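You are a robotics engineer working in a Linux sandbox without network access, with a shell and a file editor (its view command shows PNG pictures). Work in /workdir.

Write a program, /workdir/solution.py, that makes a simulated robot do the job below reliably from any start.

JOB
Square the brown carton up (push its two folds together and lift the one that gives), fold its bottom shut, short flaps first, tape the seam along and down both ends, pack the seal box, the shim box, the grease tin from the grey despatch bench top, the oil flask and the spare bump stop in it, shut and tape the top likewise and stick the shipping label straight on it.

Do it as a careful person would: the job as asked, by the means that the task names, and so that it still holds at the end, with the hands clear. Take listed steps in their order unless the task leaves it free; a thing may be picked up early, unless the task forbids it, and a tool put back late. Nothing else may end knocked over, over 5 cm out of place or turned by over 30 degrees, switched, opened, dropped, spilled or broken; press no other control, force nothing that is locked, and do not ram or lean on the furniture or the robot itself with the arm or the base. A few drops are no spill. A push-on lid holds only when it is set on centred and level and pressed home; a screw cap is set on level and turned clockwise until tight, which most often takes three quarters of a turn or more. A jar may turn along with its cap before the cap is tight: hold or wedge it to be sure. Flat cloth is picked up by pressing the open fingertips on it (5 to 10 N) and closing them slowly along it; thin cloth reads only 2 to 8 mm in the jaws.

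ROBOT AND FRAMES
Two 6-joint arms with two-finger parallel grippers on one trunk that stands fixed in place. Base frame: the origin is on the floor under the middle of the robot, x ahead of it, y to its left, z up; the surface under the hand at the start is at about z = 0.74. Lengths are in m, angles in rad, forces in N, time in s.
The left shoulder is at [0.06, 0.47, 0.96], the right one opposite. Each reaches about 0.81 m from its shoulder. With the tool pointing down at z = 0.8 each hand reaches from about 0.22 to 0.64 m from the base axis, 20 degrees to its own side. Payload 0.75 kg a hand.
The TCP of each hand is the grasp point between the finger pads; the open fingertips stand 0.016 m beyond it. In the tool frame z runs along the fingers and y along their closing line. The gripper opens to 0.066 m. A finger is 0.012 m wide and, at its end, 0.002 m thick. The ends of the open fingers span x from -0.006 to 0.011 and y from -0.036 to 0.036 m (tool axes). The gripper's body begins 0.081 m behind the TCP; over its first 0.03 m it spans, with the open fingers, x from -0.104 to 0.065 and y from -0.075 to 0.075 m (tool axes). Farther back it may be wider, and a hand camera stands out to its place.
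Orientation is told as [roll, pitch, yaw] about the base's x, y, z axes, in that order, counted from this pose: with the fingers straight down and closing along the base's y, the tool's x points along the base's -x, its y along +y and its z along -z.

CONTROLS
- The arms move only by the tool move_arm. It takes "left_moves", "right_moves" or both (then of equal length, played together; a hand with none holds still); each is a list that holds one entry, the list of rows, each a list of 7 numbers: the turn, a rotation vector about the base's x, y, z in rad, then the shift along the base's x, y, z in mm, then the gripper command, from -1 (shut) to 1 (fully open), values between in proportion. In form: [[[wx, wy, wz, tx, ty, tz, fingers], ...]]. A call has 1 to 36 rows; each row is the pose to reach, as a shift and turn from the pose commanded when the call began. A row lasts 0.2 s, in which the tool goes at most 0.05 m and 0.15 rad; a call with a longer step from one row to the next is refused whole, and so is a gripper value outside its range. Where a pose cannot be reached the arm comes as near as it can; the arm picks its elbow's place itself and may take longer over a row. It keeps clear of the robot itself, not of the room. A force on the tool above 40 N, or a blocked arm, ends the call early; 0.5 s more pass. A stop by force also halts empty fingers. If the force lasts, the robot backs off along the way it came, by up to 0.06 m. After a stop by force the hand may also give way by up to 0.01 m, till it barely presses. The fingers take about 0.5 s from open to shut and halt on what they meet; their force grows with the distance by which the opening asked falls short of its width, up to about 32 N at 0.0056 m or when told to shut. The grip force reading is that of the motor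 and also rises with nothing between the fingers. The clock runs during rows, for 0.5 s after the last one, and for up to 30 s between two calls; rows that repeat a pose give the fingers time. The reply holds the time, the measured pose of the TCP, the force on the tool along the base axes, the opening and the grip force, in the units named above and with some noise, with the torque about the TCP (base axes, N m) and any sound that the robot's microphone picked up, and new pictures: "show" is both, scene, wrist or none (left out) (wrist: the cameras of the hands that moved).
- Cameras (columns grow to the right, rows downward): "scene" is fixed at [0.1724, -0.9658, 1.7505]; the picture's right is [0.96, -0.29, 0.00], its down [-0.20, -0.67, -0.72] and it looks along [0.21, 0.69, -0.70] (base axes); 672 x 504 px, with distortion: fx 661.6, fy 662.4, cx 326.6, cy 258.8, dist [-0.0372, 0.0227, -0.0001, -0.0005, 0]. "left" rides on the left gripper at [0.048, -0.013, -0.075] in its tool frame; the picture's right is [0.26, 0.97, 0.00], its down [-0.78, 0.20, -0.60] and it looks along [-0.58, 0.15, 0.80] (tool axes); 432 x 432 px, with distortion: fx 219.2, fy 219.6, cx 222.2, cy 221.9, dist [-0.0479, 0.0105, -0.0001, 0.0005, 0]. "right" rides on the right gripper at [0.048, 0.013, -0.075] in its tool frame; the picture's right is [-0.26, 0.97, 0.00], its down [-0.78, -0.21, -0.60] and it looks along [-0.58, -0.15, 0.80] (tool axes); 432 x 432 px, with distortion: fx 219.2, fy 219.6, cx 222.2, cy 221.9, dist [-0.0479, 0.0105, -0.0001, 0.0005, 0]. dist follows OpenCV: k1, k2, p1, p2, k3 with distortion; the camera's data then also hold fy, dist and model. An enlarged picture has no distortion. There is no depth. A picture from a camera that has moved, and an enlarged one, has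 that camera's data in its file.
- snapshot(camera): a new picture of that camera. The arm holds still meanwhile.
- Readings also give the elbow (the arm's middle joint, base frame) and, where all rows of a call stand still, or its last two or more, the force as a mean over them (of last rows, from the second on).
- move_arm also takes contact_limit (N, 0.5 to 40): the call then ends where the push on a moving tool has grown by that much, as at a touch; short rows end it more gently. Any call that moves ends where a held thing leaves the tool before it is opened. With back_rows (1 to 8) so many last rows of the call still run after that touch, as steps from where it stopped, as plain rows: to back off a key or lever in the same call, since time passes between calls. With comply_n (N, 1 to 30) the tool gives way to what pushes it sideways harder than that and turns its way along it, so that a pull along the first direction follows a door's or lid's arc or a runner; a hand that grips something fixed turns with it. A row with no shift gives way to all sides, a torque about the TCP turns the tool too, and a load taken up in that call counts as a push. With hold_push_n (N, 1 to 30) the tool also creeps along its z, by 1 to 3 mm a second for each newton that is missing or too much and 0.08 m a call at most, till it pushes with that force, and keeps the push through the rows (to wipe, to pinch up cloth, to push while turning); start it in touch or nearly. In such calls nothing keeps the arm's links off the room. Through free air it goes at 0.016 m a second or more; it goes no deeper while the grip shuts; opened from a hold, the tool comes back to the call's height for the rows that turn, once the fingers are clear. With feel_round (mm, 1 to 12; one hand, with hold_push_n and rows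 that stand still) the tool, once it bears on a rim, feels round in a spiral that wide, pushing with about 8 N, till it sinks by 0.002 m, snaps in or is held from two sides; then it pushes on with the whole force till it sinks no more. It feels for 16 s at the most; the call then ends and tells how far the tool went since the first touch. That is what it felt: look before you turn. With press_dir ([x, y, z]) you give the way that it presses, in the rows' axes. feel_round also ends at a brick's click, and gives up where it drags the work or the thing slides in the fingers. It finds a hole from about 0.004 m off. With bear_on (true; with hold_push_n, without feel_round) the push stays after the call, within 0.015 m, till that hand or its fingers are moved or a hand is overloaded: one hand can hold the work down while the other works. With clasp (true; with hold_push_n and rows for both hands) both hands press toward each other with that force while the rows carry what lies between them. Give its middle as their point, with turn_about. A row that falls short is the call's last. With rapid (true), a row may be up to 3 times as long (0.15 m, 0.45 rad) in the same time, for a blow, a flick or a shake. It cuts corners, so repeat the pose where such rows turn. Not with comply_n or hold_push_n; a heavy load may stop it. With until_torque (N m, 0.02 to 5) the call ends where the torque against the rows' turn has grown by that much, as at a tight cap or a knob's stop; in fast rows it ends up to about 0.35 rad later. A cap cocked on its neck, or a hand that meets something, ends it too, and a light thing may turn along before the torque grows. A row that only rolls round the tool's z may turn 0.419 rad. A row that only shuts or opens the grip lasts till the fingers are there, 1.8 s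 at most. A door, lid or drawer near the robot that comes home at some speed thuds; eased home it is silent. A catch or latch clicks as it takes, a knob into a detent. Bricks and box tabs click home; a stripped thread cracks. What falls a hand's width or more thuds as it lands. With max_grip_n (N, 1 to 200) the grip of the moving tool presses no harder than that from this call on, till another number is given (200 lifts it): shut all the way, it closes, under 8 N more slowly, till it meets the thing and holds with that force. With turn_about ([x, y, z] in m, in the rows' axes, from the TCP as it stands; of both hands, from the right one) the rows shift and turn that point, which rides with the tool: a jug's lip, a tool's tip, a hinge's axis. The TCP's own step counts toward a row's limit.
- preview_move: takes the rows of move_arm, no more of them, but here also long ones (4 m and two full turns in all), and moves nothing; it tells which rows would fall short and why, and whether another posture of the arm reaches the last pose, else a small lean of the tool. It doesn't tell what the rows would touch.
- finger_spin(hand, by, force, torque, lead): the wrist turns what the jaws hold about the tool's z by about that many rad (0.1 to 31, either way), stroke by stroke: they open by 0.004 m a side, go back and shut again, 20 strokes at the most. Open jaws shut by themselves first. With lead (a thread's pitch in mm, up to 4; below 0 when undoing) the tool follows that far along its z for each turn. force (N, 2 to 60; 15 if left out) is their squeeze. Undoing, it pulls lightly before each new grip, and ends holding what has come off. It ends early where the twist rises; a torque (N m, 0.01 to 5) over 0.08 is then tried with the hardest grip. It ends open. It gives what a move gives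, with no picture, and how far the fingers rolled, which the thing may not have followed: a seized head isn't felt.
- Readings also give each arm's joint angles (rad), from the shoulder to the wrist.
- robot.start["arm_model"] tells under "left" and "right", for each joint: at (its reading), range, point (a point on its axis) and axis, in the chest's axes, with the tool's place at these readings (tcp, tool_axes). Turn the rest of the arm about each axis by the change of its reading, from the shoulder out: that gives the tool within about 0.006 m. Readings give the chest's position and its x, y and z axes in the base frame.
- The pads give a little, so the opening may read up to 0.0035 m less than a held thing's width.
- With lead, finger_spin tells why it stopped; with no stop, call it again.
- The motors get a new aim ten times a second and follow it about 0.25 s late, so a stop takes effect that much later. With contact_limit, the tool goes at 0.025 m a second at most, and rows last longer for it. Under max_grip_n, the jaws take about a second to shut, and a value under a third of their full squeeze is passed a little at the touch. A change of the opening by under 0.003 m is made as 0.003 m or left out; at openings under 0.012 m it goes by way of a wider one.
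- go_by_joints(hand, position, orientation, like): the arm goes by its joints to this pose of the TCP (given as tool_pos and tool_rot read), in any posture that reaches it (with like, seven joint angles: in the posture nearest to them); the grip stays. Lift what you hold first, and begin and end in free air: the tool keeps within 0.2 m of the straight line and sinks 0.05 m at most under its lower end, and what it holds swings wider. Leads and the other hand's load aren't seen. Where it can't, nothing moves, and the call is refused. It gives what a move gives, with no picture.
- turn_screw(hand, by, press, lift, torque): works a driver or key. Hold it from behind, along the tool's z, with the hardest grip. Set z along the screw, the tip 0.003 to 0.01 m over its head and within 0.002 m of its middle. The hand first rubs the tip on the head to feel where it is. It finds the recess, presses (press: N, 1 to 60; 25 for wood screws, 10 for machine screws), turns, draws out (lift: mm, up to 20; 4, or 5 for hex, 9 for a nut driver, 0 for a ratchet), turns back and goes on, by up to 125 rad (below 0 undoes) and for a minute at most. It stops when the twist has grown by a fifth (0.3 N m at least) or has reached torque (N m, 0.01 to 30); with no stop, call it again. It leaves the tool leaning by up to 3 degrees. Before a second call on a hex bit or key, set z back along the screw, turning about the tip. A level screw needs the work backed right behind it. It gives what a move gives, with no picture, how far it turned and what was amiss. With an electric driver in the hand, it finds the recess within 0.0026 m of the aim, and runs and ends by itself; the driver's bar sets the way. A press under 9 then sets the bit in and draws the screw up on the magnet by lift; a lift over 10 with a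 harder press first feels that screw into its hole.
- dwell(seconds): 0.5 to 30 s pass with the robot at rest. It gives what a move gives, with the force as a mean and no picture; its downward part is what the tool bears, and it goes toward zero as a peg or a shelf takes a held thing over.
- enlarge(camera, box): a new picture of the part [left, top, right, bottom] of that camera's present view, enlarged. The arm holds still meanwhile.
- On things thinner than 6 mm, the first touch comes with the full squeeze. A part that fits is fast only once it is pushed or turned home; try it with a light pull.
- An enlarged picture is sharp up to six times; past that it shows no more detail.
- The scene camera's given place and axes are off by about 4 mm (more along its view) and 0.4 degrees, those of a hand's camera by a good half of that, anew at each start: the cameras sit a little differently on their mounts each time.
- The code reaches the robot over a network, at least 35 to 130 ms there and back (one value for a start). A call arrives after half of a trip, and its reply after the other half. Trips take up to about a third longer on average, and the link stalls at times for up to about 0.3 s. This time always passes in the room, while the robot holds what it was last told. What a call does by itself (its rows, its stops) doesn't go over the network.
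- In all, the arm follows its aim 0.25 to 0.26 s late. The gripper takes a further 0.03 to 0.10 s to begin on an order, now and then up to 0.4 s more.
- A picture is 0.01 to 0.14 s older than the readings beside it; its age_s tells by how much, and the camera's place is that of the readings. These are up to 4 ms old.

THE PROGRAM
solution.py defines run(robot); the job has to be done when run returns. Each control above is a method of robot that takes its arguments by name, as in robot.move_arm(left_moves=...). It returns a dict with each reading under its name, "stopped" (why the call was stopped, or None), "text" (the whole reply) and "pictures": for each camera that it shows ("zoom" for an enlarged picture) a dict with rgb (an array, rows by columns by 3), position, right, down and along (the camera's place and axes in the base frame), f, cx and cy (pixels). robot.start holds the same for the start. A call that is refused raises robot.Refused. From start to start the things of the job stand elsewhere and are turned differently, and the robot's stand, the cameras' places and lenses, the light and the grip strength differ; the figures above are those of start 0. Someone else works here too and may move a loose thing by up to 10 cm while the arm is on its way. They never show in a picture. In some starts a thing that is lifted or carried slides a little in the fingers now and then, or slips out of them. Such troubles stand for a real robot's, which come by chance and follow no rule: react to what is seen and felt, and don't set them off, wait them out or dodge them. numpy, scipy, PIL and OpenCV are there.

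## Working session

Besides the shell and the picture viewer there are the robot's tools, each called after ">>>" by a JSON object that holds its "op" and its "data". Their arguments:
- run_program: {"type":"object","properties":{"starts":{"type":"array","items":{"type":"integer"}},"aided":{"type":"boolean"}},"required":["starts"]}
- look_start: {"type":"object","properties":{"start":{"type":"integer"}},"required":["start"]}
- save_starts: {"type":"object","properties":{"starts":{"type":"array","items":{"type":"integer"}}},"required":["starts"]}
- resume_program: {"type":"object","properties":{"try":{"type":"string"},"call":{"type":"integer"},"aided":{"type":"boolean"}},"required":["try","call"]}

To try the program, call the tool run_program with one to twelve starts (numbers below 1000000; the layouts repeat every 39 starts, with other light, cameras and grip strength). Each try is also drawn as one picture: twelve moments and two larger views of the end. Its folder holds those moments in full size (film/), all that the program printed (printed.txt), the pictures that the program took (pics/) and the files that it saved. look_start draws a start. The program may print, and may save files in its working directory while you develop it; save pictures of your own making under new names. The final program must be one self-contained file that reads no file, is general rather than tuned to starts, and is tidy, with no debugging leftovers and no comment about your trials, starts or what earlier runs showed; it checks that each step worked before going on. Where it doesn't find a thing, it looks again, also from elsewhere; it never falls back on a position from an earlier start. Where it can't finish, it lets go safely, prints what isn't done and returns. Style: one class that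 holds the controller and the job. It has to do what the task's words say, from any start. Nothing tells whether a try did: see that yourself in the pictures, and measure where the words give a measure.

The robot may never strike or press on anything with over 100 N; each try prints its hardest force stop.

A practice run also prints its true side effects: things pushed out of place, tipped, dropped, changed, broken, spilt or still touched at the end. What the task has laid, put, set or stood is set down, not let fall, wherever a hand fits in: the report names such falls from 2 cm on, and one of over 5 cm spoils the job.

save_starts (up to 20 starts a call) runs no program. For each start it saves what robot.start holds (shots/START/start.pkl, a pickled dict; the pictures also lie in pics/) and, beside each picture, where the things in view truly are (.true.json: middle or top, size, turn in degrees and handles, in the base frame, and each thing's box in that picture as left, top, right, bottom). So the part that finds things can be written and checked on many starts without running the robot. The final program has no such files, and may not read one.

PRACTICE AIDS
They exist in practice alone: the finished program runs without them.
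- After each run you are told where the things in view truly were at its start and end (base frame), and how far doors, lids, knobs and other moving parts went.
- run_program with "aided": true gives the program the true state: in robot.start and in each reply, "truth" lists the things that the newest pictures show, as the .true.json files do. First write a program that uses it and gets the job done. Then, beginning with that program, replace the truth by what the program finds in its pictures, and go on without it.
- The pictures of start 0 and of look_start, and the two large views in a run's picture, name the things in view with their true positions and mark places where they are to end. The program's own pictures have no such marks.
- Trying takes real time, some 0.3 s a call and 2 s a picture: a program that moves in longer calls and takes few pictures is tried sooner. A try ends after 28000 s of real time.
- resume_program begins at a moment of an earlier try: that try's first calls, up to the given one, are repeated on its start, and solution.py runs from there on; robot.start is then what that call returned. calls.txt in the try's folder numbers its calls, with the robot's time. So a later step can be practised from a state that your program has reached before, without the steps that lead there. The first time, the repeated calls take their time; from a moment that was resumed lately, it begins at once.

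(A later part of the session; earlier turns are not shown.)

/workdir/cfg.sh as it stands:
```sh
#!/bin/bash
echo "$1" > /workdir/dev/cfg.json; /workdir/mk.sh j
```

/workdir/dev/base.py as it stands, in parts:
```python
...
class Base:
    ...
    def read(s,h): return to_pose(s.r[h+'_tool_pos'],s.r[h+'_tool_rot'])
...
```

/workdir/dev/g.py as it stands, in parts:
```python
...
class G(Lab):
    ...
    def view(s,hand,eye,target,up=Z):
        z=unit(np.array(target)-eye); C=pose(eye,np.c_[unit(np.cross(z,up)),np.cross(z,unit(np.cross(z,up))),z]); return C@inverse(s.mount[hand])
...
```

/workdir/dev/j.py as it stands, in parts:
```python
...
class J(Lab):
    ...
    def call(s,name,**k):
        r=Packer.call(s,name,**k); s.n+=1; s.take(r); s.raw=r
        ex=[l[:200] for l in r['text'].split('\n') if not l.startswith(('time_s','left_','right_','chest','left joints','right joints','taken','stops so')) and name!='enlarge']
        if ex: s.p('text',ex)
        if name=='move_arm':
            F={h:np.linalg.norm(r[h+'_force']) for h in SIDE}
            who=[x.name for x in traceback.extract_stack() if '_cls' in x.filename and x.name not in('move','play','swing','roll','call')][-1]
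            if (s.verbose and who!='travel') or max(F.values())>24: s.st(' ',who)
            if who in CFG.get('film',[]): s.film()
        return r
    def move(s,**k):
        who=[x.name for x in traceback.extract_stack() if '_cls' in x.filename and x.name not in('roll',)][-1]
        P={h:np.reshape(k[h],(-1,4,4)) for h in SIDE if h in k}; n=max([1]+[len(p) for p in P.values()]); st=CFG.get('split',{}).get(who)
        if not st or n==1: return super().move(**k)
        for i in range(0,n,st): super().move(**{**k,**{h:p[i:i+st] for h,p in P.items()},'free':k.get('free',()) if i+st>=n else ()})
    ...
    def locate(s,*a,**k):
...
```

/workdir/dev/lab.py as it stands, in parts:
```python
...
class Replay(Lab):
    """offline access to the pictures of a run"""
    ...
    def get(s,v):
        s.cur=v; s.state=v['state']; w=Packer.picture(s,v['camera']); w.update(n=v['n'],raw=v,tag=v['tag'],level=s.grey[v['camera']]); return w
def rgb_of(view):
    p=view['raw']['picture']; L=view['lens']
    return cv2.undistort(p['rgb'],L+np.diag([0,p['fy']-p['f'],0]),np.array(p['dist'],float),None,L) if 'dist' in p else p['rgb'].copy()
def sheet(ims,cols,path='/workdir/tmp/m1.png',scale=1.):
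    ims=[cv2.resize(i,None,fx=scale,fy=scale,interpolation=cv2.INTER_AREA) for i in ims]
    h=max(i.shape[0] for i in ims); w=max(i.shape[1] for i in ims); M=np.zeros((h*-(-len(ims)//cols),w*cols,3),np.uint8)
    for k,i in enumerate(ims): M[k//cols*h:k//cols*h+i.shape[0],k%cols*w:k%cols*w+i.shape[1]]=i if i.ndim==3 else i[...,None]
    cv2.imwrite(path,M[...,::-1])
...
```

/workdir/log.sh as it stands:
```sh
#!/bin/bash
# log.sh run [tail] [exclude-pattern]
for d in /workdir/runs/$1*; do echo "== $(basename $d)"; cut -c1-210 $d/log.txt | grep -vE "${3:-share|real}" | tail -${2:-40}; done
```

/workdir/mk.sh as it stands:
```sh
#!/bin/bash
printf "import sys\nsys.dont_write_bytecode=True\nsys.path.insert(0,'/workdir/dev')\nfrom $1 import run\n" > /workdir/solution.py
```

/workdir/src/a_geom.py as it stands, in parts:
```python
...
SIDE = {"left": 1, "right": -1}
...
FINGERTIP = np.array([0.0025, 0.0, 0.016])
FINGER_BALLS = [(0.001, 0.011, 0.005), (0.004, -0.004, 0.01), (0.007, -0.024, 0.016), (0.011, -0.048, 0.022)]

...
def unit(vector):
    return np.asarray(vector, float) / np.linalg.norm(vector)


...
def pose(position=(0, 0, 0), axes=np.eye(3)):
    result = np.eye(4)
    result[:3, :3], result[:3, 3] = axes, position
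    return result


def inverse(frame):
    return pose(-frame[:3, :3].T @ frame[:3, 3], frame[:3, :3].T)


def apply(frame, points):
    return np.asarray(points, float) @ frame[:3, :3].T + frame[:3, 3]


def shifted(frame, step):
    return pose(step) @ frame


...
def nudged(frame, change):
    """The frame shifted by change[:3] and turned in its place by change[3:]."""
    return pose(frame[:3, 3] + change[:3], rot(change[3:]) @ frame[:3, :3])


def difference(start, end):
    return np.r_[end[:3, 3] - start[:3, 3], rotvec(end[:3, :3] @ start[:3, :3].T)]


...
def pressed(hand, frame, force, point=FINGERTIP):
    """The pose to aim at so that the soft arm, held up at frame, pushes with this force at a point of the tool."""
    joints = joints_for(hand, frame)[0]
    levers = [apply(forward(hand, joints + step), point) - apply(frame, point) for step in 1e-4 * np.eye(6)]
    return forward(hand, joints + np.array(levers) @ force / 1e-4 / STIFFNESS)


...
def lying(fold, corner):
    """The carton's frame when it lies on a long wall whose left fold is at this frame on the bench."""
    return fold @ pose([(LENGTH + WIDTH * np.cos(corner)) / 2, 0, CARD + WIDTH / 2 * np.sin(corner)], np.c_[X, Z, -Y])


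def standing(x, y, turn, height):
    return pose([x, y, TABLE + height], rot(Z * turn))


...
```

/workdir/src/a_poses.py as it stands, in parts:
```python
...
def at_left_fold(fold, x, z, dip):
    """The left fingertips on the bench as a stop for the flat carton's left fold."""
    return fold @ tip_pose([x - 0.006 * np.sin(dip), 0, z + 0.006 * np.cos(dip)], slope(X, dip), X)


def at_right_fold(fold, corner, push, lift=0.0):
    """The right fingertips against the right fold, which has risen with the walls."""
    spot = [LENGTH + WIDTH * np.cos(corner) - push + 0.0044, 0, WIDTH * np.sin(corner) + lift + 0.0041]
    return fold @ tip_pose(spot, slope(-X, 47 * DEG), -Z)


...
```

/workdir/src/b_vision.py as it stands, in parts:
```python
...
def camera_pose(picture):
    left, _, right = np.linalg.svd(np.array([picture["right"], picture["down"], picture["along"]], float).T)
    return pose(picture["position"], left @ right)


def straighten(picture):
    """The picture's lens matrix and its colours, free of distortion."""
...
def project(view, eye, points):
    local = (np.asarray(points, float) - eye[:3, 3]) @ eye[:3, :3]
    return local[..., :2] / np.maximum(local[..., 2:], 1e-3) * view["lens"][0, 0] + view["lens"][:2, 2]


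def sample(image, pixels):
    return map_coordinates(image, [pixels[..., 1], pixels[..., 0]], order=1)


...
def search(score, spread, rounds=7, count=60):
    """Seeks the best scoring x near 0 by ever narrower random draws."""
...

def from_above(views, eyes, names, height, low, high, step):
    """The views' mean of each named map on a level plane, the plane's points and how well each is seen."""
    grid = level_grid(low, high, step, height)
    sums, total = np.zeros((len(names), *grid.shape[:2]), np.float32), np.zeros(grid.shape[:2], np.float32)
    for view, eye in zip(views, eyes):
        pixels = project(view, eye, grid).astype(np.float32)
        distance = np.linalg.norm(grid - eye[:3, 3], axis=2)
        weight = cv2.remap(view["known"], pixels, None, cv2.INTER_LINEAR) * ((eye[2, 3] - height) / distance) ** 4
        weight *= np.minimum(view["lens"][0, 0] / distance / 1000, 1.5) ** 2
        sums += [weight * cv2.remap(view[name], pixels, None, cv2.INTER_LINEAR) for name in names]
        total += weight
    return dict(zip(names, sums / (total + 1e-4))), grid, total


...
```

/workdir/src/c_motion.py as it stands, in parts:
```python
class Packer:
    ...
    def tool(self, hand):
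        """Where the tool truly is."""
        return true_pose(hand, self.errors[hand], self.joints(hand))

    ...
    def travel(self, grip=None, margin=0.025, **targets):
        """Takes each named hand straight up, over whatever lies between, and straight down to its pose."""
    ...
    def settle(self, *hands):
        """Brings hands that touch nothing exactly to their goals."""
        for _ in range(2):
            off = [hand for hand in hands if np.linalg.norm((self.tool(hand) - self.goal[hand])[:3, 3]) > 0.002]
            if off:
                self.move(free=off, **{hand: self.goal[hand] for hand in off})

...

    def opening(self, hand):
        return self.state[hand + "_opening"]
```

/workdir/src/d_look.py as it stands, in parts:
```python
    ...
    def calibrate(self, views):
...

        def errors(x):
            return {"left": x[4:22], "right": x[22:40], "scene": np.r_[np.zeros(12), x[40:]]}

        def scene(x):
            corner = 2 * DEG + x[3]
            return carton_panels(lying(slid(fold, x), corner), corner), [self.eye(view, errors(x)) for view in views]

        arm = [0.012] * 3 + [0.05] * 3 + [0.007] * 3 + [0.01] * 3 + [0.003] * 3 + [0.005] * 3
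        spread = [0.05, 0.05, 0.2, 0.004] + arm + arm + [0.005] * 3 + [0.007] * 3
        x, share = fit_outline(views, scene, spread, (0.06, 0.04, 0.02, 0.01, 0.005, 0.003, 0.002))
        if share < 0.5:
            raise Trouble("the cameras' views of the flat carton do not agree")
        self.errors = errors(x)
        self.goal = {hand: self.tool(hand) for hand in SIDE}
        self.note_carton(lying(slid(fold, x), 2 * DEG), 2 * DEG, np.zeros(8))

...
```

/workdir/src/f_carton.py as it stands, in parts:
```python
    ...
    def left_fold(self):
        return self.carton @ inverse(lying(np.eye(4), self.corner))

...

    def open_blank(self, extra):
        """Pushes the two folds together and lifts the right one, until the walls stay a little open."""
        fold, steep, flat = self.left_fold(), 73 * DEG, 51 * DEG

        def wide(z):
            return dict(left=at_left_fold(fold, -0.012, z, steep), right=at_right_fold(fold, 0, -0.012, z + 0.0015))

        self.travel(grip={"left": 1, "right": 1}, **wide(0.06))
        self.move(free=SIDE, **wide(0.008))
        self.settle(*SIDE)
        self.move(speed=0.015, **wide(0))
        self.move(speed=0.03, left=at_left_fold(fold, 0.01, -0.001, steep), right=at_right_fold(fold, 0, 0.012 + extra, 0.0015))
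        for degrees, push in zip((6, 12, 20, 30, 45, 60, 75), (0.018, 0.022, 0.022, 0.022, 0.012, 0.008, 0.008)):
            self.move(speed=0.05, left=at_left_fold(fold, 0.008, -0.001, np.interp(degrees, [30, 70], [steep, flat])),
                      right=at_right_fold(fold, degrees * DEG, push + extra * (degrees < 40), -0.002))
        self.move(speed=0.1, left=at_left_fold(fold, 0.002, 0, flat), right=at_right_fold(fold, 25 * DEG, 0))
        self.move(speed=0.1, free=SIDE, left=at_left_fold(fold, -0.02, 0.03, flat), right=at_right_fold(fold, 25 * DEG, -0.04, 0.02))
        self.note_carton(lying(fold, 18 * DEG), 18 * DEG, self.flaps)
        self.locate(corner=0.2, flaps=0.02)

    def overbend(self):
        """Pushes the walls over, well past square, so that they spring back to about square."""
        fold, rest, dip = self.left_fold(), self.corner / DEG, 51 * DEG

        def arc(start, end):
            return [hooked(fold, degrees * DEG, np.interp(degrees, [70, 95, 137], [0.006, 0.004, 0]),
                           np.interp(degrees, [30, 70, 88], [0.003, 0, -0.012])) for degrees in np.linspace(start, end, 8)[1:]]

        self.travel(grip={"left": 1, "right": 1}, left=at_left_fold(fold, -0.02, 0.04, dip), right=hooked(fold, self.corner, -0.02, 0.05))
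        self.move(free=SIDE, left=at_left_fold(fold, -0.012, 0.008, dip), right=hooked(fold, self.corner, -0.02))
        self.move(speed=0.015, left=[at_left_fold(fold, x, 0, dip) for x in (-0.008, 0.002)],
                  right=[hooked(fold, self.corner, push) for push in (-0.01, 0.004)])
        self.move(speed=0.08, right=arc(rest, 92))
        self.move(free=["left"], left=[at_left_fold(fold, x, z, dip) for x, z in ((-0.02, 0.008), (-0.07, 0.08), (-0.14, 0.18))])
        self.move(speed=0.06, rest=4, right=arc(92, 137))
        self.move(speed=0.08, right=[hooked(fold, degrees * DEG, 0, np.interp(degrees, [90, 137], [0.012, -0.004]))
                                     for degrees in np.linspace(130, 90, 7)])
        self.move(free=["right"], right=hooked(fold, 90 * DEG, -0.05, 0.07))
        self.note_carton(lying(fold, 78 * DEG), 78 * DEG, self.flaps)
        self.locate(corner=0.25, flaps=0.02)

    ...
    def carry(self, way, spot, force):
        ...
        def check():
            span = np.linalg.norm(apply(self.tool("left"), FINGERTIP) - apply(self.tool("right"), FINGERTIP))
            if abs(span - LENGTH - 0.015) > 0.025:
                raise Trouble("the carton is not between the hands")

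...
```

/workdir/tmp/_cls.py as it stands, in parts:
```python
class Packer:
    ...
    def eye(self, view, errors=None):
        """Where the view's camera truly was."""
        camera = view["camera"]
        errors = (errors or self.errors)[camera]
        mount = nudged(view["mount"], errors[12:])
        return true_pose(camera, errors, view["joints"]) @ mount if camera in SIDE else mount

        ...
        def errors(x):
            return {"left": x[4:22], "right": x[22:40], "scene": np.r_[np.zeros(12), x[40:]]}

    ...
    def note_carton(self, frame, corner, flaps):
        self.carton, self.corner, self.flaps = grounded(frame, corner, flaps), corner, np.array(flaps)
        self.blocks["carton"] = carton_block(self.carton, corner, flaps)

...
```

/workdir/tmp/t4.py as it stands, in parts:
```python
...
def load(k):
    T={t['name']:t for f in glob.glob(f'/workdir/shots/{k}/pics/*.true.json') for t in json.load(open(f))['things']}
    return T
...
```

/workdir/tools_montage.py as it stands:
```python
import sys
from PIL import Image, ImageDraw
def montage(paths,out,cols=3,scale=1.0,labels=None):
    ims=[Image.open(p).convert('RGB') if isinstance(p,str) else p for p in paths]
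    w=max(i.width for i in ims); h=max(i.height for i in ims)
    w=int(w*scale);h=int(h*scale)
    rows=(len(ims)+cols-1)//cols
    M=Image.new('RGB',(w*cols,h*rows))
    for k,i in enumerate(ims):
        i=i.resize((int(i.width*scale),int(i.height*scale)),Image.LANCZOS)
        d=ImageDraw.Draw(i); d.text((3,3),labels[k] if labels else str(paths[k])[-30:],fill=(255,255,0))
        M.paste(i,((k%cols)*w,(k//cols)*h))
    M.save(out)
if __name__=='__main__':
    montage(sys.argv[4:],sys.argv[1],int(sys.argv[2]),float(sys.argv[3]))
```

```bash
cd /workdir; ./log.sh 057 50; cat dev/m.py
```

```text
== 057_start0
[123 221] locate [ 0.377 -0.141] -65 err [ 5. -5. -1. -0.] moved [27.  4. 25.] th 2/2 [0 0 0 0] [0 0 0 0 0 0 0 0]
[132 235] locate [ 0.371 -0.145] -87 err [ 5. -6. -1. -0.] moved [21.  0.  3.] th 2/2 [0 0 0 0] [0 0 0 0 0 0 0 0]
[133 237] CK drag 133
[135 243]   open_blank L [0.36  0.084 0.765] e[ 1. -1.  1.] F[ 1 -1  2] o0.0659 R [ 0.384 -0.376  0.767] e[ 0. -1.  0.] F[-5  1  5] o0.0659
[136 245]   open_blank L [0.357 0.084 0.755] e[-1. -0. -2.] F[ 0 -1  3] o0.0659 R [ 0.383 -0.375  0.759] e[-0. -1.  0.] F[-4  0  4] o0.0659
[138 245] down tips [-17.5  -1.5   0.2] [427.   -0.2   5.9] carton [113.9  -5.2   2. ] [2.0, 2.0]
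[139 246]   open_blank L [0.359 0.076 0.757] e[-0. -0.  1.] F[-5  7  3] o0.0659 R [ 0.383 -0.375  0.759] e[ 0. -1.  0.] F[-4 -1  4] o0.0659
[140 246] L -0.004 tips [-9.4 -0.6  2.4] [427.    0.2   5.8] carton [113.9  -5.2   2. ] [2.0, 2.0]
[141 247]   open_blank L [0.359 0.07  0.756] e[-1. -1. -0.] F[-6  7  3] o0.0659 R [ 0.384 -0.376  0.759] e[ 1. -1. -0.] F[-4  0  4] o0.0659
[142 247] L 0.002 tips [-3.2 -0.9  1.6] [427.5   0.5   5.6] carton [113.9  -5.2   2. ] [2.0, 2.0]
[143 249]   open_blank L [0.361 0.066 0.757] e[1. 1. 0.] F[-5  8  4] o0.0659 R [ 0.384 -0.376  0.759] e[ 1. -1. -0.] F[-4  0  3] o0.0659
[144 249] L 0.008 tips [1.1 1.  2.1] [427.5   0.7   5.5] carton [116.9  -4.4   2. ] [2.0, 2.0]
[145 250]   open_blank L [0.362 0.059 0.757] e[2. 0. 1.] F[-6  9  4] o0.0659 R [ 0.384 -0.376  0.759] e[ 1. -1. -0.] F[-3  0  4] o0.0659
[146 250] L 0.014 tips [8.  2.1 2.6] [427.6   1.    5.5] carton None [2.0, 2.0]
[147 252]   open_blank L [0.358 0.083 0.757] e[-1. -1.  0.] F[ 7 -8 -7] o0.0659 R [ 0.384 -0.376  0.759] e[ 1. -1. -0.] F[-3  0  4] o0.0659
[148 253]   open_blank L [0.358 0.083 0.757] e[-1. -1.  1.] F[ 7 -7 -6] o0.0659 R [ 0.384 -0.368  0.759] e[ 1. -1.  0.] F[ 4  0 -1] o0.0659
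[149 253] R -0.004 tips [-16.3  -0.7   2.4] [419.6   1.2   5.9] carton None [2.0, 2.0]
[150 254]   open_blank L [0.358 0.083 0.757] e[-1. -1.  1.] F[ 8 -7 -5] o0.0659 R [ 0.383 -0.362  0.759] e[ 1. -1. -0.] F[ 6 -2 -6] o0.0659
[151 254] R 0.002 tips [-16.4  -0.7   2.5] [413.2   0.6   5.1] carton None [2.0, 2.0]
[152 255]   open_blank L [0.358 0.083 0.757] e[-1. -1.  1.] F[ 6 -7 -5] o0.0659 R [ 0.383 -0.356  0.759] e[ 0. -1. -0.] F[ 6 -1 -7] o0.0659
[153 255] R 0.008 tips [-16.5  -0.7   2.7] [407.3   0.3   5.2] carton None [2.0, 2.0]
[154 256]   open_blank L [0.359 0.079 0.757] e[-0. -0.  0.] F[-6  6  2] o0.0659 R [ 0.383 -0.356  0.759] e[ 0. -1. -0.] F[ 6 -1 -6] o0.0659
[156 256] L back tips [-11.5  -0.6   1.9] [407.3   0.2   5.2] carton [108.8  -5.9   2. ] [2.0, 2.0]
[157 260]   open_blank L [0.363 0.074 0.757] e[ 4. -5.  0.] F[-8 11  7] o0.0659 R [ 0.385 -0.354  0.759] e[ 3.  1. -1.] F[ 6 -6 -6] o0.0659
[159 260] F 3 tips [-7.   3.6  2.1] [405.3   3.    5. ] carton None [2.0, 2.0]
[160 263]   open_blank L [0.365 0.072 0.757] e[ 6. -7.  1.] F[-10  16   9] o0.0655 R [ 0.386 -0.354  0.758] e[ 4.  1. -1.] F[ 7 -9 -6] o0.0659
[162 263] F 8 tips [-5.   5.4  2.5] [405.6   4.5   4.5] carton None [2.0, 2.0]
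[163 266]   open_blank L [0.372 0.042 0.761] e[ 13. -37.   4.] F[-5 11  8] o0.0659 R [ 0.387 -0.327  0.758] e[ 5. 28. -1.] F[ 5 -9 -6] o0.0659
[165 266] F 14 tips [25.7 10.7  6.1] [378.8   6.4   5. ] carton None [2.0, 2.0]
[166 269]   open_blank L [ 0.379 -0.008  0.764] e[ 20. -87.   7.] F[-5 13 10] o0.0659 R [ 0.386 -0.284  0.759] e[ 4. 71. -0.] F[ -5 -12   3] o0.0659
[168 269] F 20 tips [76.2 15.3  9.3] [336.2   7.8   5.2] carton None [2.0, 2.0]
[169 271]   open_blank L [ 0.381 -0.03   0.765] e[  22. -108.    8.] F[-4 13  9] o0.0659 R [ 0.383 -0.26   0.767] e[ 1. 94.  8.] F[ 0 -9 -2] o0.0659
[171 271] up 0 tips [97.9 16.2 10.4] [312.5   5.7  13.8] carton None [2.0, 2.0]
[172 273]   open_blank L [ 0.37  -0.065  0.765] e[  11. -143.    8.] F[-8 14  7] o0.0659 R [ 0.371 -0.217  0.782] e[-11. 138.  23.] F[-2 -2 -2] o0.0659
[174 273] up 1 tips [132.3   3.   10.3] [268.7  -3.7  28.5] carton None [2.0, 2.0]
[175 274]   open_blank L [ 0.363 -0.098  0.769] e[   4. -177.   12.] F[-6 10  3] o0.0659 R [ 0.37  -0.189  0.791] e[-12. 166.  32.] F[-4 -3  0] o0.0659
[177 274] up 2 tips [165.6  -6.   14.3] [240.   -3.4  37.7] carton None [2.0, 2.0]
[178 276] text ['left hand out of reach, approached as far as the arm can: row 1 (row 1: joint 2 at its end (1 is at the shoulder); short by 0.0 m and 0.0 rad)']
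[178 276]   open_blank L [ 0.363 -0.099  0.768] e[   4. -178.   12.] F[-3  5  2] o0.0659 R [ 0.371 -0.183  0.793] e[-11. 172.  34.] F[-4 -2 -2] o0.0659
[180 276] up 3 tips [166.   -6.   13.6] [234.7  -2.6  39.6] carton None [2.0, 2.0]
import sys,glob,os
sys.path.insert(0,'/workdir')
from tools_montage import montage
# usage: m.py run pattern start stop step cols scale
run=sys.argv[1]; fs=sorted(glob.glob(f'/workdir/runs/{run}*/pics/*{sys.argv[2]}*.png'))
a,b,st,cols=map(int,sys.argv[3:7]); fs=fs[a:b:st]
montage(fs,'/workdir/tmp/m1.png',cols,float(sys.argv[7]),[os.path.basename(f)[:-4] for f in fs])
```

```bash
cd /workdir; ls runs/057*/pics | tail -32 | tr '\n' ' '; python3 dev/m.py 057 left 2 14 1 4 0.9
```

```text
188_left.json 188_left.png 189_right.json 189_right.png 192_left.json 192_left.png 193_right.json 193_right.png 195_left.json 195_left.png 196_right.json 196_right.png 198_left.json 198_left.png 199_right.json 199_right.png 201_left.json 201_left.png 202_right.json 202_right.png 204_left.json 204_left.png 205_right.json 205_right.png 207_left.json 207_left.png 208_right.json 208_right.png 210_left.json 210_left.png 211_right.json 211_right.png 
```

View /workdir/tmp/m1.png

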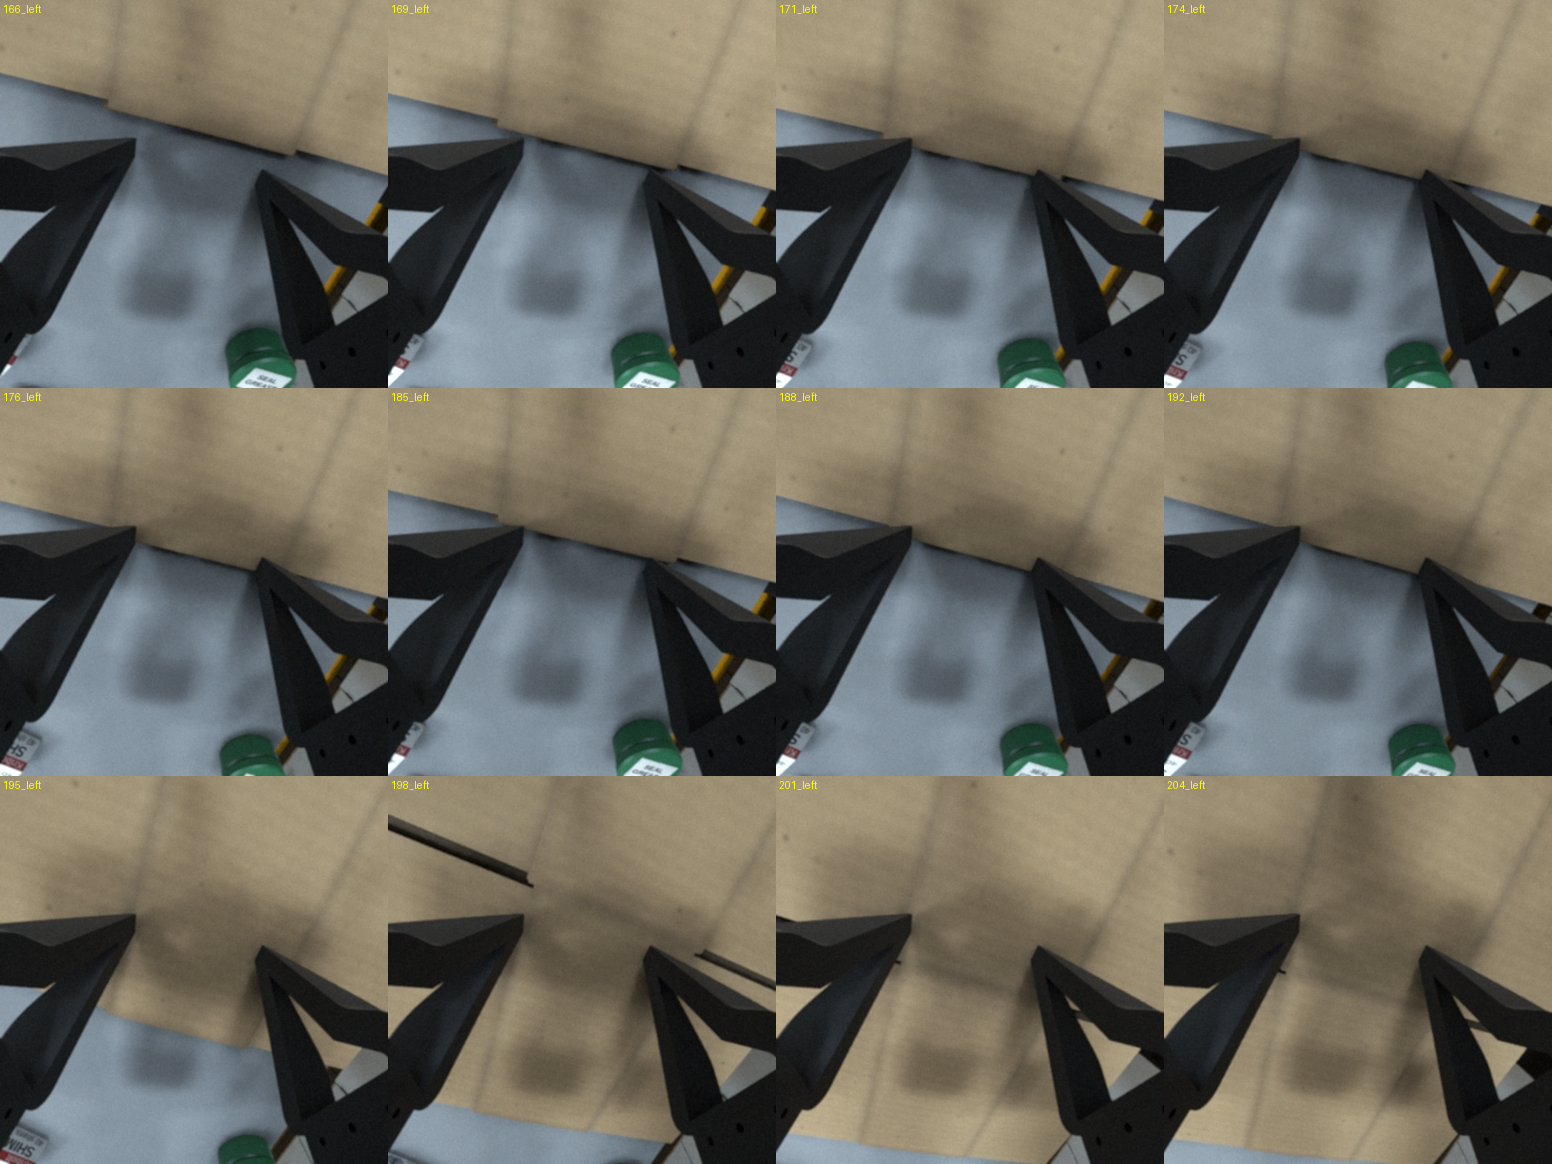

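```bash
cd /workdir; cat > tmp/ft.py <<'E'
import sys; sys.path.insert(0,'/workdir/dev')
from lab import *
ims=[]
for run in ('054_start0','054_start12','050_start21','049_start5','049_start7','049_start10'):
    s=Replay(run)
    for h in SIDE:
        vs=[s.get(v) for v in s.saved if v['camera']==h and v['state'][h+'_opening']>.065][:10]
        im=np.median([rgb_of(v) for v in vs],axis=0).astype(np.uint8); v=vs[0]
        K=4; crop=cv2.resize(np.clip(im[130:230,120:330]*1.5,0,255).astype(np.uint8),None,fx=K,fy=K,interpolation=cv2.INTER_CUBIC)
        for M,c in((v['mount'],(255,0,0)),(nudged(v['mount'],s.errors[h][12:]),(0,255,0))):
            for y in(-.033,.033):
                for x in(.0085,-.0035):
                    u=(project(v,M,[x,y,.016])-[120,130]+.5)*K; cv2.circle(crop,u.astype(int).tolist(),3,c,-1)
        ims.append(crop); print(run,h,(s.errors[h][12:15]*1e3).round(1),(s.errors[h][15:]/DEG).round(2),(v['mount'][:3,3]*1e3).round(1))
sheet(ims,2,scale=.75)
E
python3 tmp/ft.py
```

```text
054_start0 left [-1.7  1.3 -3.7] [ 0.1   0.28 -0.02] [ 47.2 -12.6 -75.7]
054_start0 right [-0.6 -1.   3. ] [ 0.05 -0.26 -0.01] [ 47.3  12.8 -75.3]
054_start12 left [-0.5  3.6 -1.2] [-0.24 -0.05 -0.03] [ 47.1 -12.5 -75.3]
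054_start12 right [0.6 2.3 1.1] [-0.26 -0.16  0.  ] [ 47.3  13.1 -75.7]
050_start21 left [-0.2  1.1  1.8] [-0.14  0.16  0.  ] [ 48.  -13.1 -75.6]
050_start21 right [-0.7 -1.5  3.7] [-0.04 -0.3   0.  ] [ 48.4  12.8 -75.5]
049_start5 left [0. 0. 0.] [0. 0. 0.] [ 47.8 -13.1 -76. ]
049_start5 right [0. 0. 0.] [0. 0. 0.] [ 48.1  13.2 -75.1]
049_start7 left [ 2.8 -0.3 -5.8] [-0.03  0.02  0.03] [ 47.3 -12.4 -75.4]
049_start7 right [ 0.4 -1.2 -2.5] [-0.1   0.1   0.05] [ 47.9  12.4 -75.6]
049_start10 left [ 0.4 -0.4  0.8] [-0.11 -0.06  0.03] [ 47.4 -12.9 -75.5]
049_start10 right [0.2 0.2 0.4] [-0.01  0.15  0.05] [ 48.3  12.8 -75.3]
```

View /workdir/tmp/m1.png

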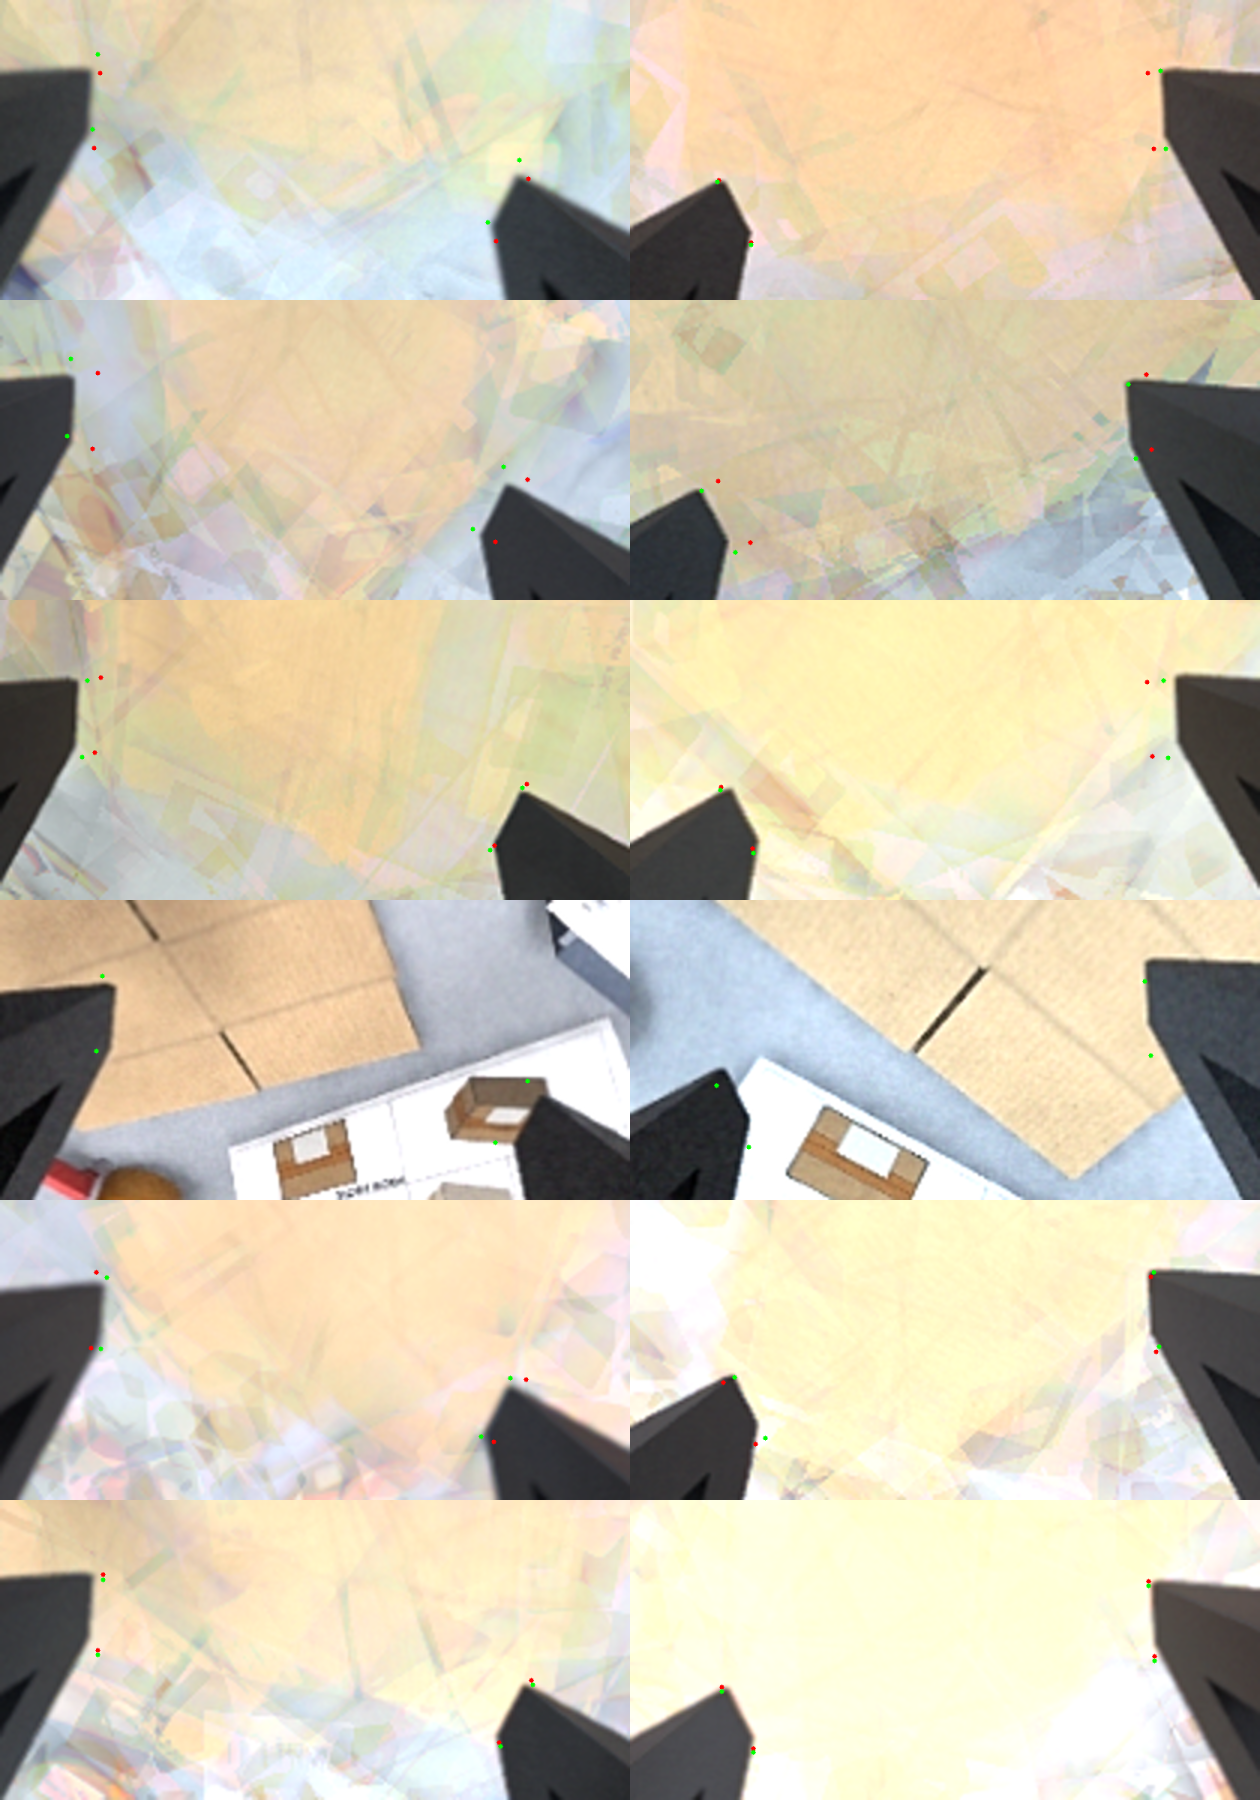

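```bash
cd /workdir; cat > tmp/ft2.py <<'E'
import sys; sys.path.insert(0,'/workdir/dev')
from lab import *
from scipy.optimize import minimize
s=Replay('054_start0'); M=np.array([difference(s.mount['left'],s.get(v)['mount']) for v in s.saved if v['camera']=='left']); print(M.mean(0)*1e3,M.std(0)*1e3)
D=[]
for k in range(40):
    st=pickle.load(open(f'/workdir/shots/{k}/start.pkl','rb'))
    for h in SIDE:
        p=st['pictures'][h]; lens,rgb=straighten(p); T=pose(st[h+'_tool_pos'],Rotation.from_euler('xyz',st[h+'_tool_rot']).as_matrix()@TOOL_DOWN)
        D.append((dict(lens=lens),inverse(T)@camera_pose(p),np.log(rgb.mean(2)+30),h,st[h+'_opening']))
print(np.mean([d[1][:3,3]*[1,SIDE[d[3]],1] for d in D],0),np.std([d[1][:3,3]*[1,SIDE[d[3]],1] for d in D],0),np.std([d[4] for d in D]))
def score(G,d,x,w=1.):
    v,M,im,h,o=d; tot=0
    for y in(-1,1):
        P=project(v,shifted(M,x),G*[1,y,1]); 
        for a,b in zip(P,P[1:]):
            n=unit((b-a)[::-1]*[1,-1])*y*SG; L=np.linspace(a,b,12)[1:-1]; tot+=np.mean(sample(im,L+w*n)-sample(im,L-w*n))
    return tot
G=np.array([[.011,.040,.004],[.0085,.033,.016],[-.002,.033,.016],[-.006,.033,.004]])
SG=1
if np.mean([score(G,d,np.zeros(3),4) for d in D])<0: SG=-1
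print('sign',SG)
def geo(g): return np.array([[g[0],g[1],4],[g[2],33,16],[g[3],33,16],[g[4],33,4]])*1e-3
g=np.array([11,40,8.5,-2,-6.]); XS=np.zeros((len(D),3))
for it,w in enumerate((5,3,2,1,1)):
    XS=np.array([minimize(lambda x:-score(geo(g),d,x*1e-3,w),x0,method='Nelder-Mead',options=dict(initial_simplex=x0+np.r_[[[0,0,0]],np.eye(3)]*w*.5,xatol=.03,fatol=1)).x for d,x0 in zip(D,XS)])
    m=np.median(XS,0)*[1,0,0]
    g=minimize(lambda g:-sum(score(geo(g),d,(x-m)*1e-3,w) for d,x in zip(D,XS)),g,method='Nelder-Mead',options=dict(initial_simplex=g+np.r_[[[0]*5],np.eye(5)]*.7,xatol=.05,fatol=1)).x
    print(g.round(2),np.median(XS,0).round(2),XS.mean(0).round(2),XS.std(0).round(2),np.mean([score(geo(g),d,(x-m)*1e-3,1) for d,x in zip(D,XS)])); XS-=m
for h in SIDE: A=XS[[d[3]==h for d in D]]; print(h,A.mean(0).round(2),A.std(0).round(2))
print(XS[[0,1,24,25,42,43,14,15,20,21]].round(1))
E
time python3 tmp/ft2.py
```

```text
[ 0.233  0.349  0.037  0.503  0.887 -0.296] [0.392 0.398 0.239 0.748 1.082 0.989]
[ 0.048 -0.013 -0.076] [0. 0. 0.] 7.137051211810303e-05
sign -1
[10.75 39.86  8.57 -2.27 -5.25] [0.07 0.06 3.08] [-0.05  0.22  2.72] [1.97 1.68 2.56] 1.9308662
[11.96 36.16  8.72 -1.75 -3.74] [-0.33  0.09  1.64] [-0.49  0.23  1.61] [1.96 1.67 2.45] 3.372197
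[11.12 38.86  8.62 -1.52 -3.6 ] [0.04 0.12 1.13] [-0.15  0.24  1.09] [1.95 1.65 2.48] 3.5647285
[10.41 41.16  8.65 -1.44 -3.55] [-0.01  0.13  1.07] [-0.18  0.24  1.06] [1.99 1.66 2.49] 3.5859127
[10.26 41.47  8.62 -1.46 -3.57] [0.04 0.14 1.05] [-0.16  0.24  1.02] [2.   1.66 2.48] 3.5894027
left [0.12 0.57 1.04] [1.97 1.76 2.04]
right [-0.53 -0.09  0.99] [1.98 1.47 2.85]
[[ 0.3  1.3 -0.5]
 [-0.5 -1.3  1.9]
 [ 1.5  3.   1. ]
 [ 0.   3.5  0.6]
 [-0.7  1.8  4.1]
 [-0.5 -3.1  3.2]
 [ 3.4  0.1 -4. ]
 [ 0.9 -0.3 -3.8]
 [-0.6  1.4  1.4]
 [ 0.8 -0.  -0.3]]
real	0m18.465s
user	0m18.462s
sys	0m0.303s
```

```bash
cd /workdir; sed -i 's/np.log(rgb.mean(2)+30)/rgb.mean(2)\/130/' tmp/ft2.py; python3 tmp/ft2.py | tail -16; cat > tmp/ft3.py <<'E'
import sys; sys.path.insert(0,'/workdir/dev')
from lab import *
fold=standing(.37,.06,-90*DEG,0); R=fold[:3,:3]
for h,T,f in (('left',at_left_fold(fold,0,0,73*DEG),[10,0,0]),('left',at_left_fold(fold,0,0,73*DEG),[0,0,-10]),('right',at_right_fold(fold,0,0,0),[-10,0,0]),('right',at_right_fold(fold,.5,0,0),[-10,0,0]),('right',at_right_fold(fold,1.3,0,0),[-10,0,0]),('right',at_right_fold(fold,0,0,0),[0,0,-10])):
    print(h,f,(R.T@(apply(pressed(h,T,R@f),FINGERTIP)-apply(T,FINGERTIP))*1e3).round(1))
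E
python3 tmp/ft3.py; grep -A14 -m1 "open_blank" runs/050_start21/log.txt | cut -c1-200; grep -E "push|down|^\[.*\] (6|12|20|30|45|60|75) |  L" runs/030*/log.txt | head -24| cut -c1-200
```

```text
[11.93 36.45  8.68 -1.97 -3.77] [-0.33  0.14  1.46] [-0.51  0.24  1.27] [1.97 1.66 2.47] 2.876352
[11.37 38.04  8.62 -1.74 -3.76] [0.05 0.14 0.8 ] [-0.13  0.24  0.73] [1.97 1.66 2.48] 3.0502324
[10.46 40.86  8.64 -1.73 -3.76] [0.03 0.15 0.54] [-0.16  0.24  0.57] [2.   1.66 2.5 ] 3.0733573
[10.44 40.91  8.63 -1.74 -3.77] [0.01 0.17 0.58] [-0.18  0.24  0.56] [2.01 1.66 2.49] 3.0786843
left [0.14 0.55 0.59] [1.98 1.77 2.07]
right [-0.52 -0.06  0.53] [1.99 1.48 2.85]
[[ 0.4  1.3 -1.4]
 [-0.5 -1.3  1.6]
 [ 1.5  3.   0.6]
 [-0.   3.6  0.2]
 [-0.7  1.7  3.7]
 [-0.5 -3.1  2.9]
 [ 3.5  0.1 -4.8]
 [ 0.9 -0.3 -4.2]
 [-0.5  1.4  0.9]
 [ 0.9  0.1 -0.9]]
left [10, 0, 0] [ 25.  -22.    7.1]
left [0, 0, -10] [ -7.1  -5.9 -13.1]
right [-10, 0, 0] [-20.2  -8.2   0.7]
right [-10, 0, 0] [-20.6  -8.6   1.4]
right [-10, 0, 0] [-21.3 -13.9   3.2]
right [0, 0, -10] [ 0.7 -4.6 -4.8]
[3 7] down L [0.371 0.078 0.756] e[ 1. -2. -0.] F[-5  6  4] o0.0661 R [ 0.371 -0.382  0.76 ] e[ 1. -1.  1.] F[-3  0  4] o0.0661
[4 9] push L [0.375 0.066 0.755] e[5. 8. 0.] F[-9 16  8] o0.0661 R [ 0.376 -0.37   0.759] e[  6. -13.   0.] F[  5 -11  -6] o0.0661
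[7 10] 6 C [ 0.375 -0.147  0.752] x [-0.01 -1.    0.02] z [-1.    0.01  0.  ] th4 b[? ? ? 0] t[0 -0 0 0]
[9 11] 12 C [ 0.376 -0.144  0.761] x [-0.01 -1.   -0.  ] z [-1.    0.01  0.  ] th12 b[? ? ? 0] t[0 -0 0 0]
[11 13] 20 C [ 0.376 -0.14   0.774] x [-0.02 -1.    0.  ] z [-1.    0.02  0.  ] th20 b[? ? ? 0] t[0 -0 0 0]
[13 14] 30 C [ 0.376 -0.133  0.788] x [-0.02 -1.   -0.  ] z [-1.    0.02  0.  ] th31 b[? ? 0 0] t[0 -0 0 0]
[15 16] 45 C [ 0.377 -0.122  0.807] x [-0.01 -1.   -0.01] z [-1.    0.01  0.  ] th47 b[? ? 0 0] t[0 -0 0 0]
[17 18] 60 C [ 0.376 -0.107  0.821] x [-0.01 -1.   -0.02] z [-1.    0.01 -0.  ] th63 b[? ? 0 0] t[0 -0 0 0]
[19 20] 75 C [ 0.375 -0.088  0.831] x [-0.01 -1.   -0.04] z [-1.    0.01 -0.  ] th80 b[? -0 0 0] t[? -0 ? 0]
[44 60] down C [ 0.373 -0.053  0.88 ] x [-0.19 -0.98 -0.02] z [-0.01 -0.02  1.  ] th100 b[? -0 0 0] t[? -0 ? 3]
[56 78] down C [ 0.347 -0.098  0.876] x [ 0.78 -0.62 -0.  ] z [-0. -0.  1.] th90 b[1 -0 ? 0] t[? -0 ? 3]
```

```bash
cd /workdir; python3 - <<'E'
import re
def sub(f,a,b):
    s=open(f).read(); assert s.count(a)==1,(f,a,s.count(a)); open(f,'w').write(s.replace(a,b))
sub('src/a_geom.py',"FINGER_BALLS =","FINGER_EDGES = np.array([[0.0104, 0.0412, 0.004], [0.0086, 0.0332, 0.016], [-0.0017, 0.0332, 0.016], [-0.0038, 0.0332, 0.004]])\nFINGER_BALLS =")
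sub('src/b_vision.py',"def from_above(",'''def camera_shift(views):
    """How far a hand's camera sits from its given place, judged by the open fingertips in its views."""
    value, mount = np.median([view["value"] for view in views], axis=0), np.mean([view["mount"] for view in views], axis=0)
    offsets = np.array([-4, -2, -1, 1, 2, 4])

    def contrast(shift):
        total = 0
        for side in (-1, 1):
            ends = project(views[0], shifted(mount, shift), FINGER_EDGES * [1, side, 1])
            for start, end in zip(ends, ends[1:]):
                across = offsets[:, None, None] * side * unit((end - start)[::-1] * [-1, 1])
                total += np.sum(sample(value, np.linspace(start, end, 12)[1:-1] + across).T / offsets)
        return total

    return search(contrast, [0.003] * 3, rounds=10)


def from_above(''')
sub('src/d_look.py','''        def errors(x):
            return {"left": x[4:22], "right": x[22:40], "scene": np.r_[np.zeros(12), x[40:]]}
''','''        seen = {hand: np.r_[np.zeros(12), camera_shift([view for view in views if view["camera"] == hand]), 0, 0, 0] for hand in SIDE}

        def errors(x):
            return {"left": seen["left"] + x[4:22], "right": seen["right"] + x[22:40], "scene": np.r_[np.zeros(12), x[40:]]}
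''')
sub('src/d_look.py',"[0.003] * 3 + [0.005] * 3\n","[0.0005] * 3 + [0.005] * 3\n")
E
cat > tmp/sub.py <<'E'
def sub(f,a,b):
    f='/workdir/'+f; s=open(f).read(); assert s.count(a)==1,(f,a,s.count(a)); open(f,'w').write(s.replace(a,b))
def between(f,a,b,new):
    f='/workdir/'+f; s=open(f).read(); assert s.count(a)==1,(f,a,s.count(a)); i=s.index(a); j=s.index(b,i+1) if b else len(s); open(f,'w').write(s[:i]+new+s[j:])
E
cat > tmp/ft4.py <<'E'
import sys; sys.path.insert(0,'/workdir/dev')
from lab import *
for run in ('054_start0','054_start12','050_start21','049_start7','049_start10','049_start16','049_start20','049_start24'):
    s=Replay(run)
    for h in SIDE:
        vs=[s.get(v) for v in s.saved if v['camera']==h and v['state'][h+'_opening']>.065][:10]; t=time.time()
        print(run,h,len(vs),(camera_shift(vs)*1e3).round(1),(s.errors[h][12:15]*1e3).round(1),round(time.time()-t,1))
E
python3 tmp/ft4.py
```

```text
054_start0 left 10 [ 0.3  1.  -2.1] [-1.7  1.3 -3.7] 0.1
054_start0 right 10 [-0.8 -1.1  0.6] [-0.6 -1.   3. ] 0.1
054_start12 left 10 [ 1.1  2.8 -0.3] [-0.5  3.6 -1.2] 0.1
054_start12 right 9 [ 0.2  3.4 -0.5] [0.6 2.3 1.1] 0.1
050_start21 left 10 [-0.1  2.1  2.7] [-0.2  1.1  1.8] 0.1
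050_start21 right 10 [-0.4 -3.   2.5] [-0.7 -1.5  3.7] 0.1
049_start7 left 10 [ 3.   0.2 -4.6] [ 2.8 -0.3 -5.8] 0.1
049_start7 right 10 [ 1.  -0.5 -4.8] [ 0.4 -1.2 -2.5] 0.1
049_start10 left 10 [ 0.3  1.  -0.2] [ 0.4 -0.4  0.8] 0.1
049_start10 right 10 [ 1.3 -0.3 -1.6] [0.2 0.2 0.4] 0.1
049_start16 left 10 [-1.2  1.4 -1.4] [-2.4  2.1 -2.2] 0.1
049_start16 right 10 [-4.2 -0.1  2.9] [-4.  -0.3  4.1] 0.1
049_start20 left 10 [-1.4  1.1  1.6] [-1.1  0.7  2.9] 0.1
049_start20 right 10 [-1.8 -0.  -1.8] [-1.8  0.3 -0.3] 0.1
049_start24 left 1 [-1.3 -3.5  2.3] [0. 0. 0.] 0.1
049_start24 right 1 [1.4 1.  1.2] [0. 0. 0.] 0.1
```

```bash
cd /workdir; python3 - <<'E'
import sys; sys.path.insert(0,'tmp')
from sub import *
between('src/f_carton.py','    def open_blank(','    def overbend(','''    def open_blank(self, extra):
        """Pushes the two folds together and lifts the right one, until the walls stay a little open."""
        fold = self.left_fold()

        def folds(degrees, stop, push, lift):
            dip = np.interp(degrees, [30, 70], [73, 51]) * DEG
            return dict(left=at_left_fold(fold, stop, lift - 0.004, dip), right=at_right_fold(fold, degrees * DEG, push, lift))

        self.travel(grip={"left": 1, "right": 1}, **folds(0, -0.012, -0.012, 0.06))
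        self.move(free=SIDE, **folds(0, -0.012, -0.012, 0.012))
        self.settle(*SIDE)
        self.move(speed=0.015, **folds(0, -0.012, -0.012, 0.0015))
        self.move(speed=0.03, **folds(0, 0.01, 0.012 + extra, 0.0015))
        flat = self.span()
        for degrees, push in ((6, 0.018), (12, 0.022), (20, 0.022), (30, 0.022)):
            self.move(speed=0.05, **folds(degrees, 0.009, push + extra, 0))
        opened = self.span() < flat - 0.008
        for degrees, push in ((45, 0.012), (60, 0.008), (75, 0.008)) if opened else ():
            self.move(speed=0.05, **folds(degrees, 0.008, push, 0))
        end = 25 * opened
        self.move(speed=0.07, **folds(end, 0.002, 0, 0.002))
        self.move(speed=0.1, free=SIDE, **folds(end, -0.02, -0.04, 0.03))
        self.note_carton(lying(fold, (2 + 16 * opened) * DEG), (2 + 16 * opened) * DEG, self.flaps)
        self.locate(corner=0.2, flaps=0.02)

''')
sub('src/f_carton.py','''            span = np.linalg.norm(apply(self.tool("left"), FINGERTIP) - apply(self.tool("right"), FINGERTIP))
            if abs(span - LENGTH - 0.015) > 0.025:''','''            if abs(self.span() - LENGTH - 0.015) > 0.025:''')
sub('src/c_motion.py','''    def opening(self, hand):''','''    def span(self):
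        """The distance between the two hands' fingertips."""
        return np.linalg.norm(apply(self.tool("left"), FINGERTIP) - apply(self.tool("right"), FINGERTIP))

    def opening(self, hand):''')
sub('dev/j.py',"s.st(' ',who)","s.st(' ',who,f'{s.span():.4f}')")
E
./cfg.sh '{"stop":"stand","fatal":true,"verbose":["square","stand"],"film":["carry"],"split":{"carry":2}}'
```

```text
(no output)
```

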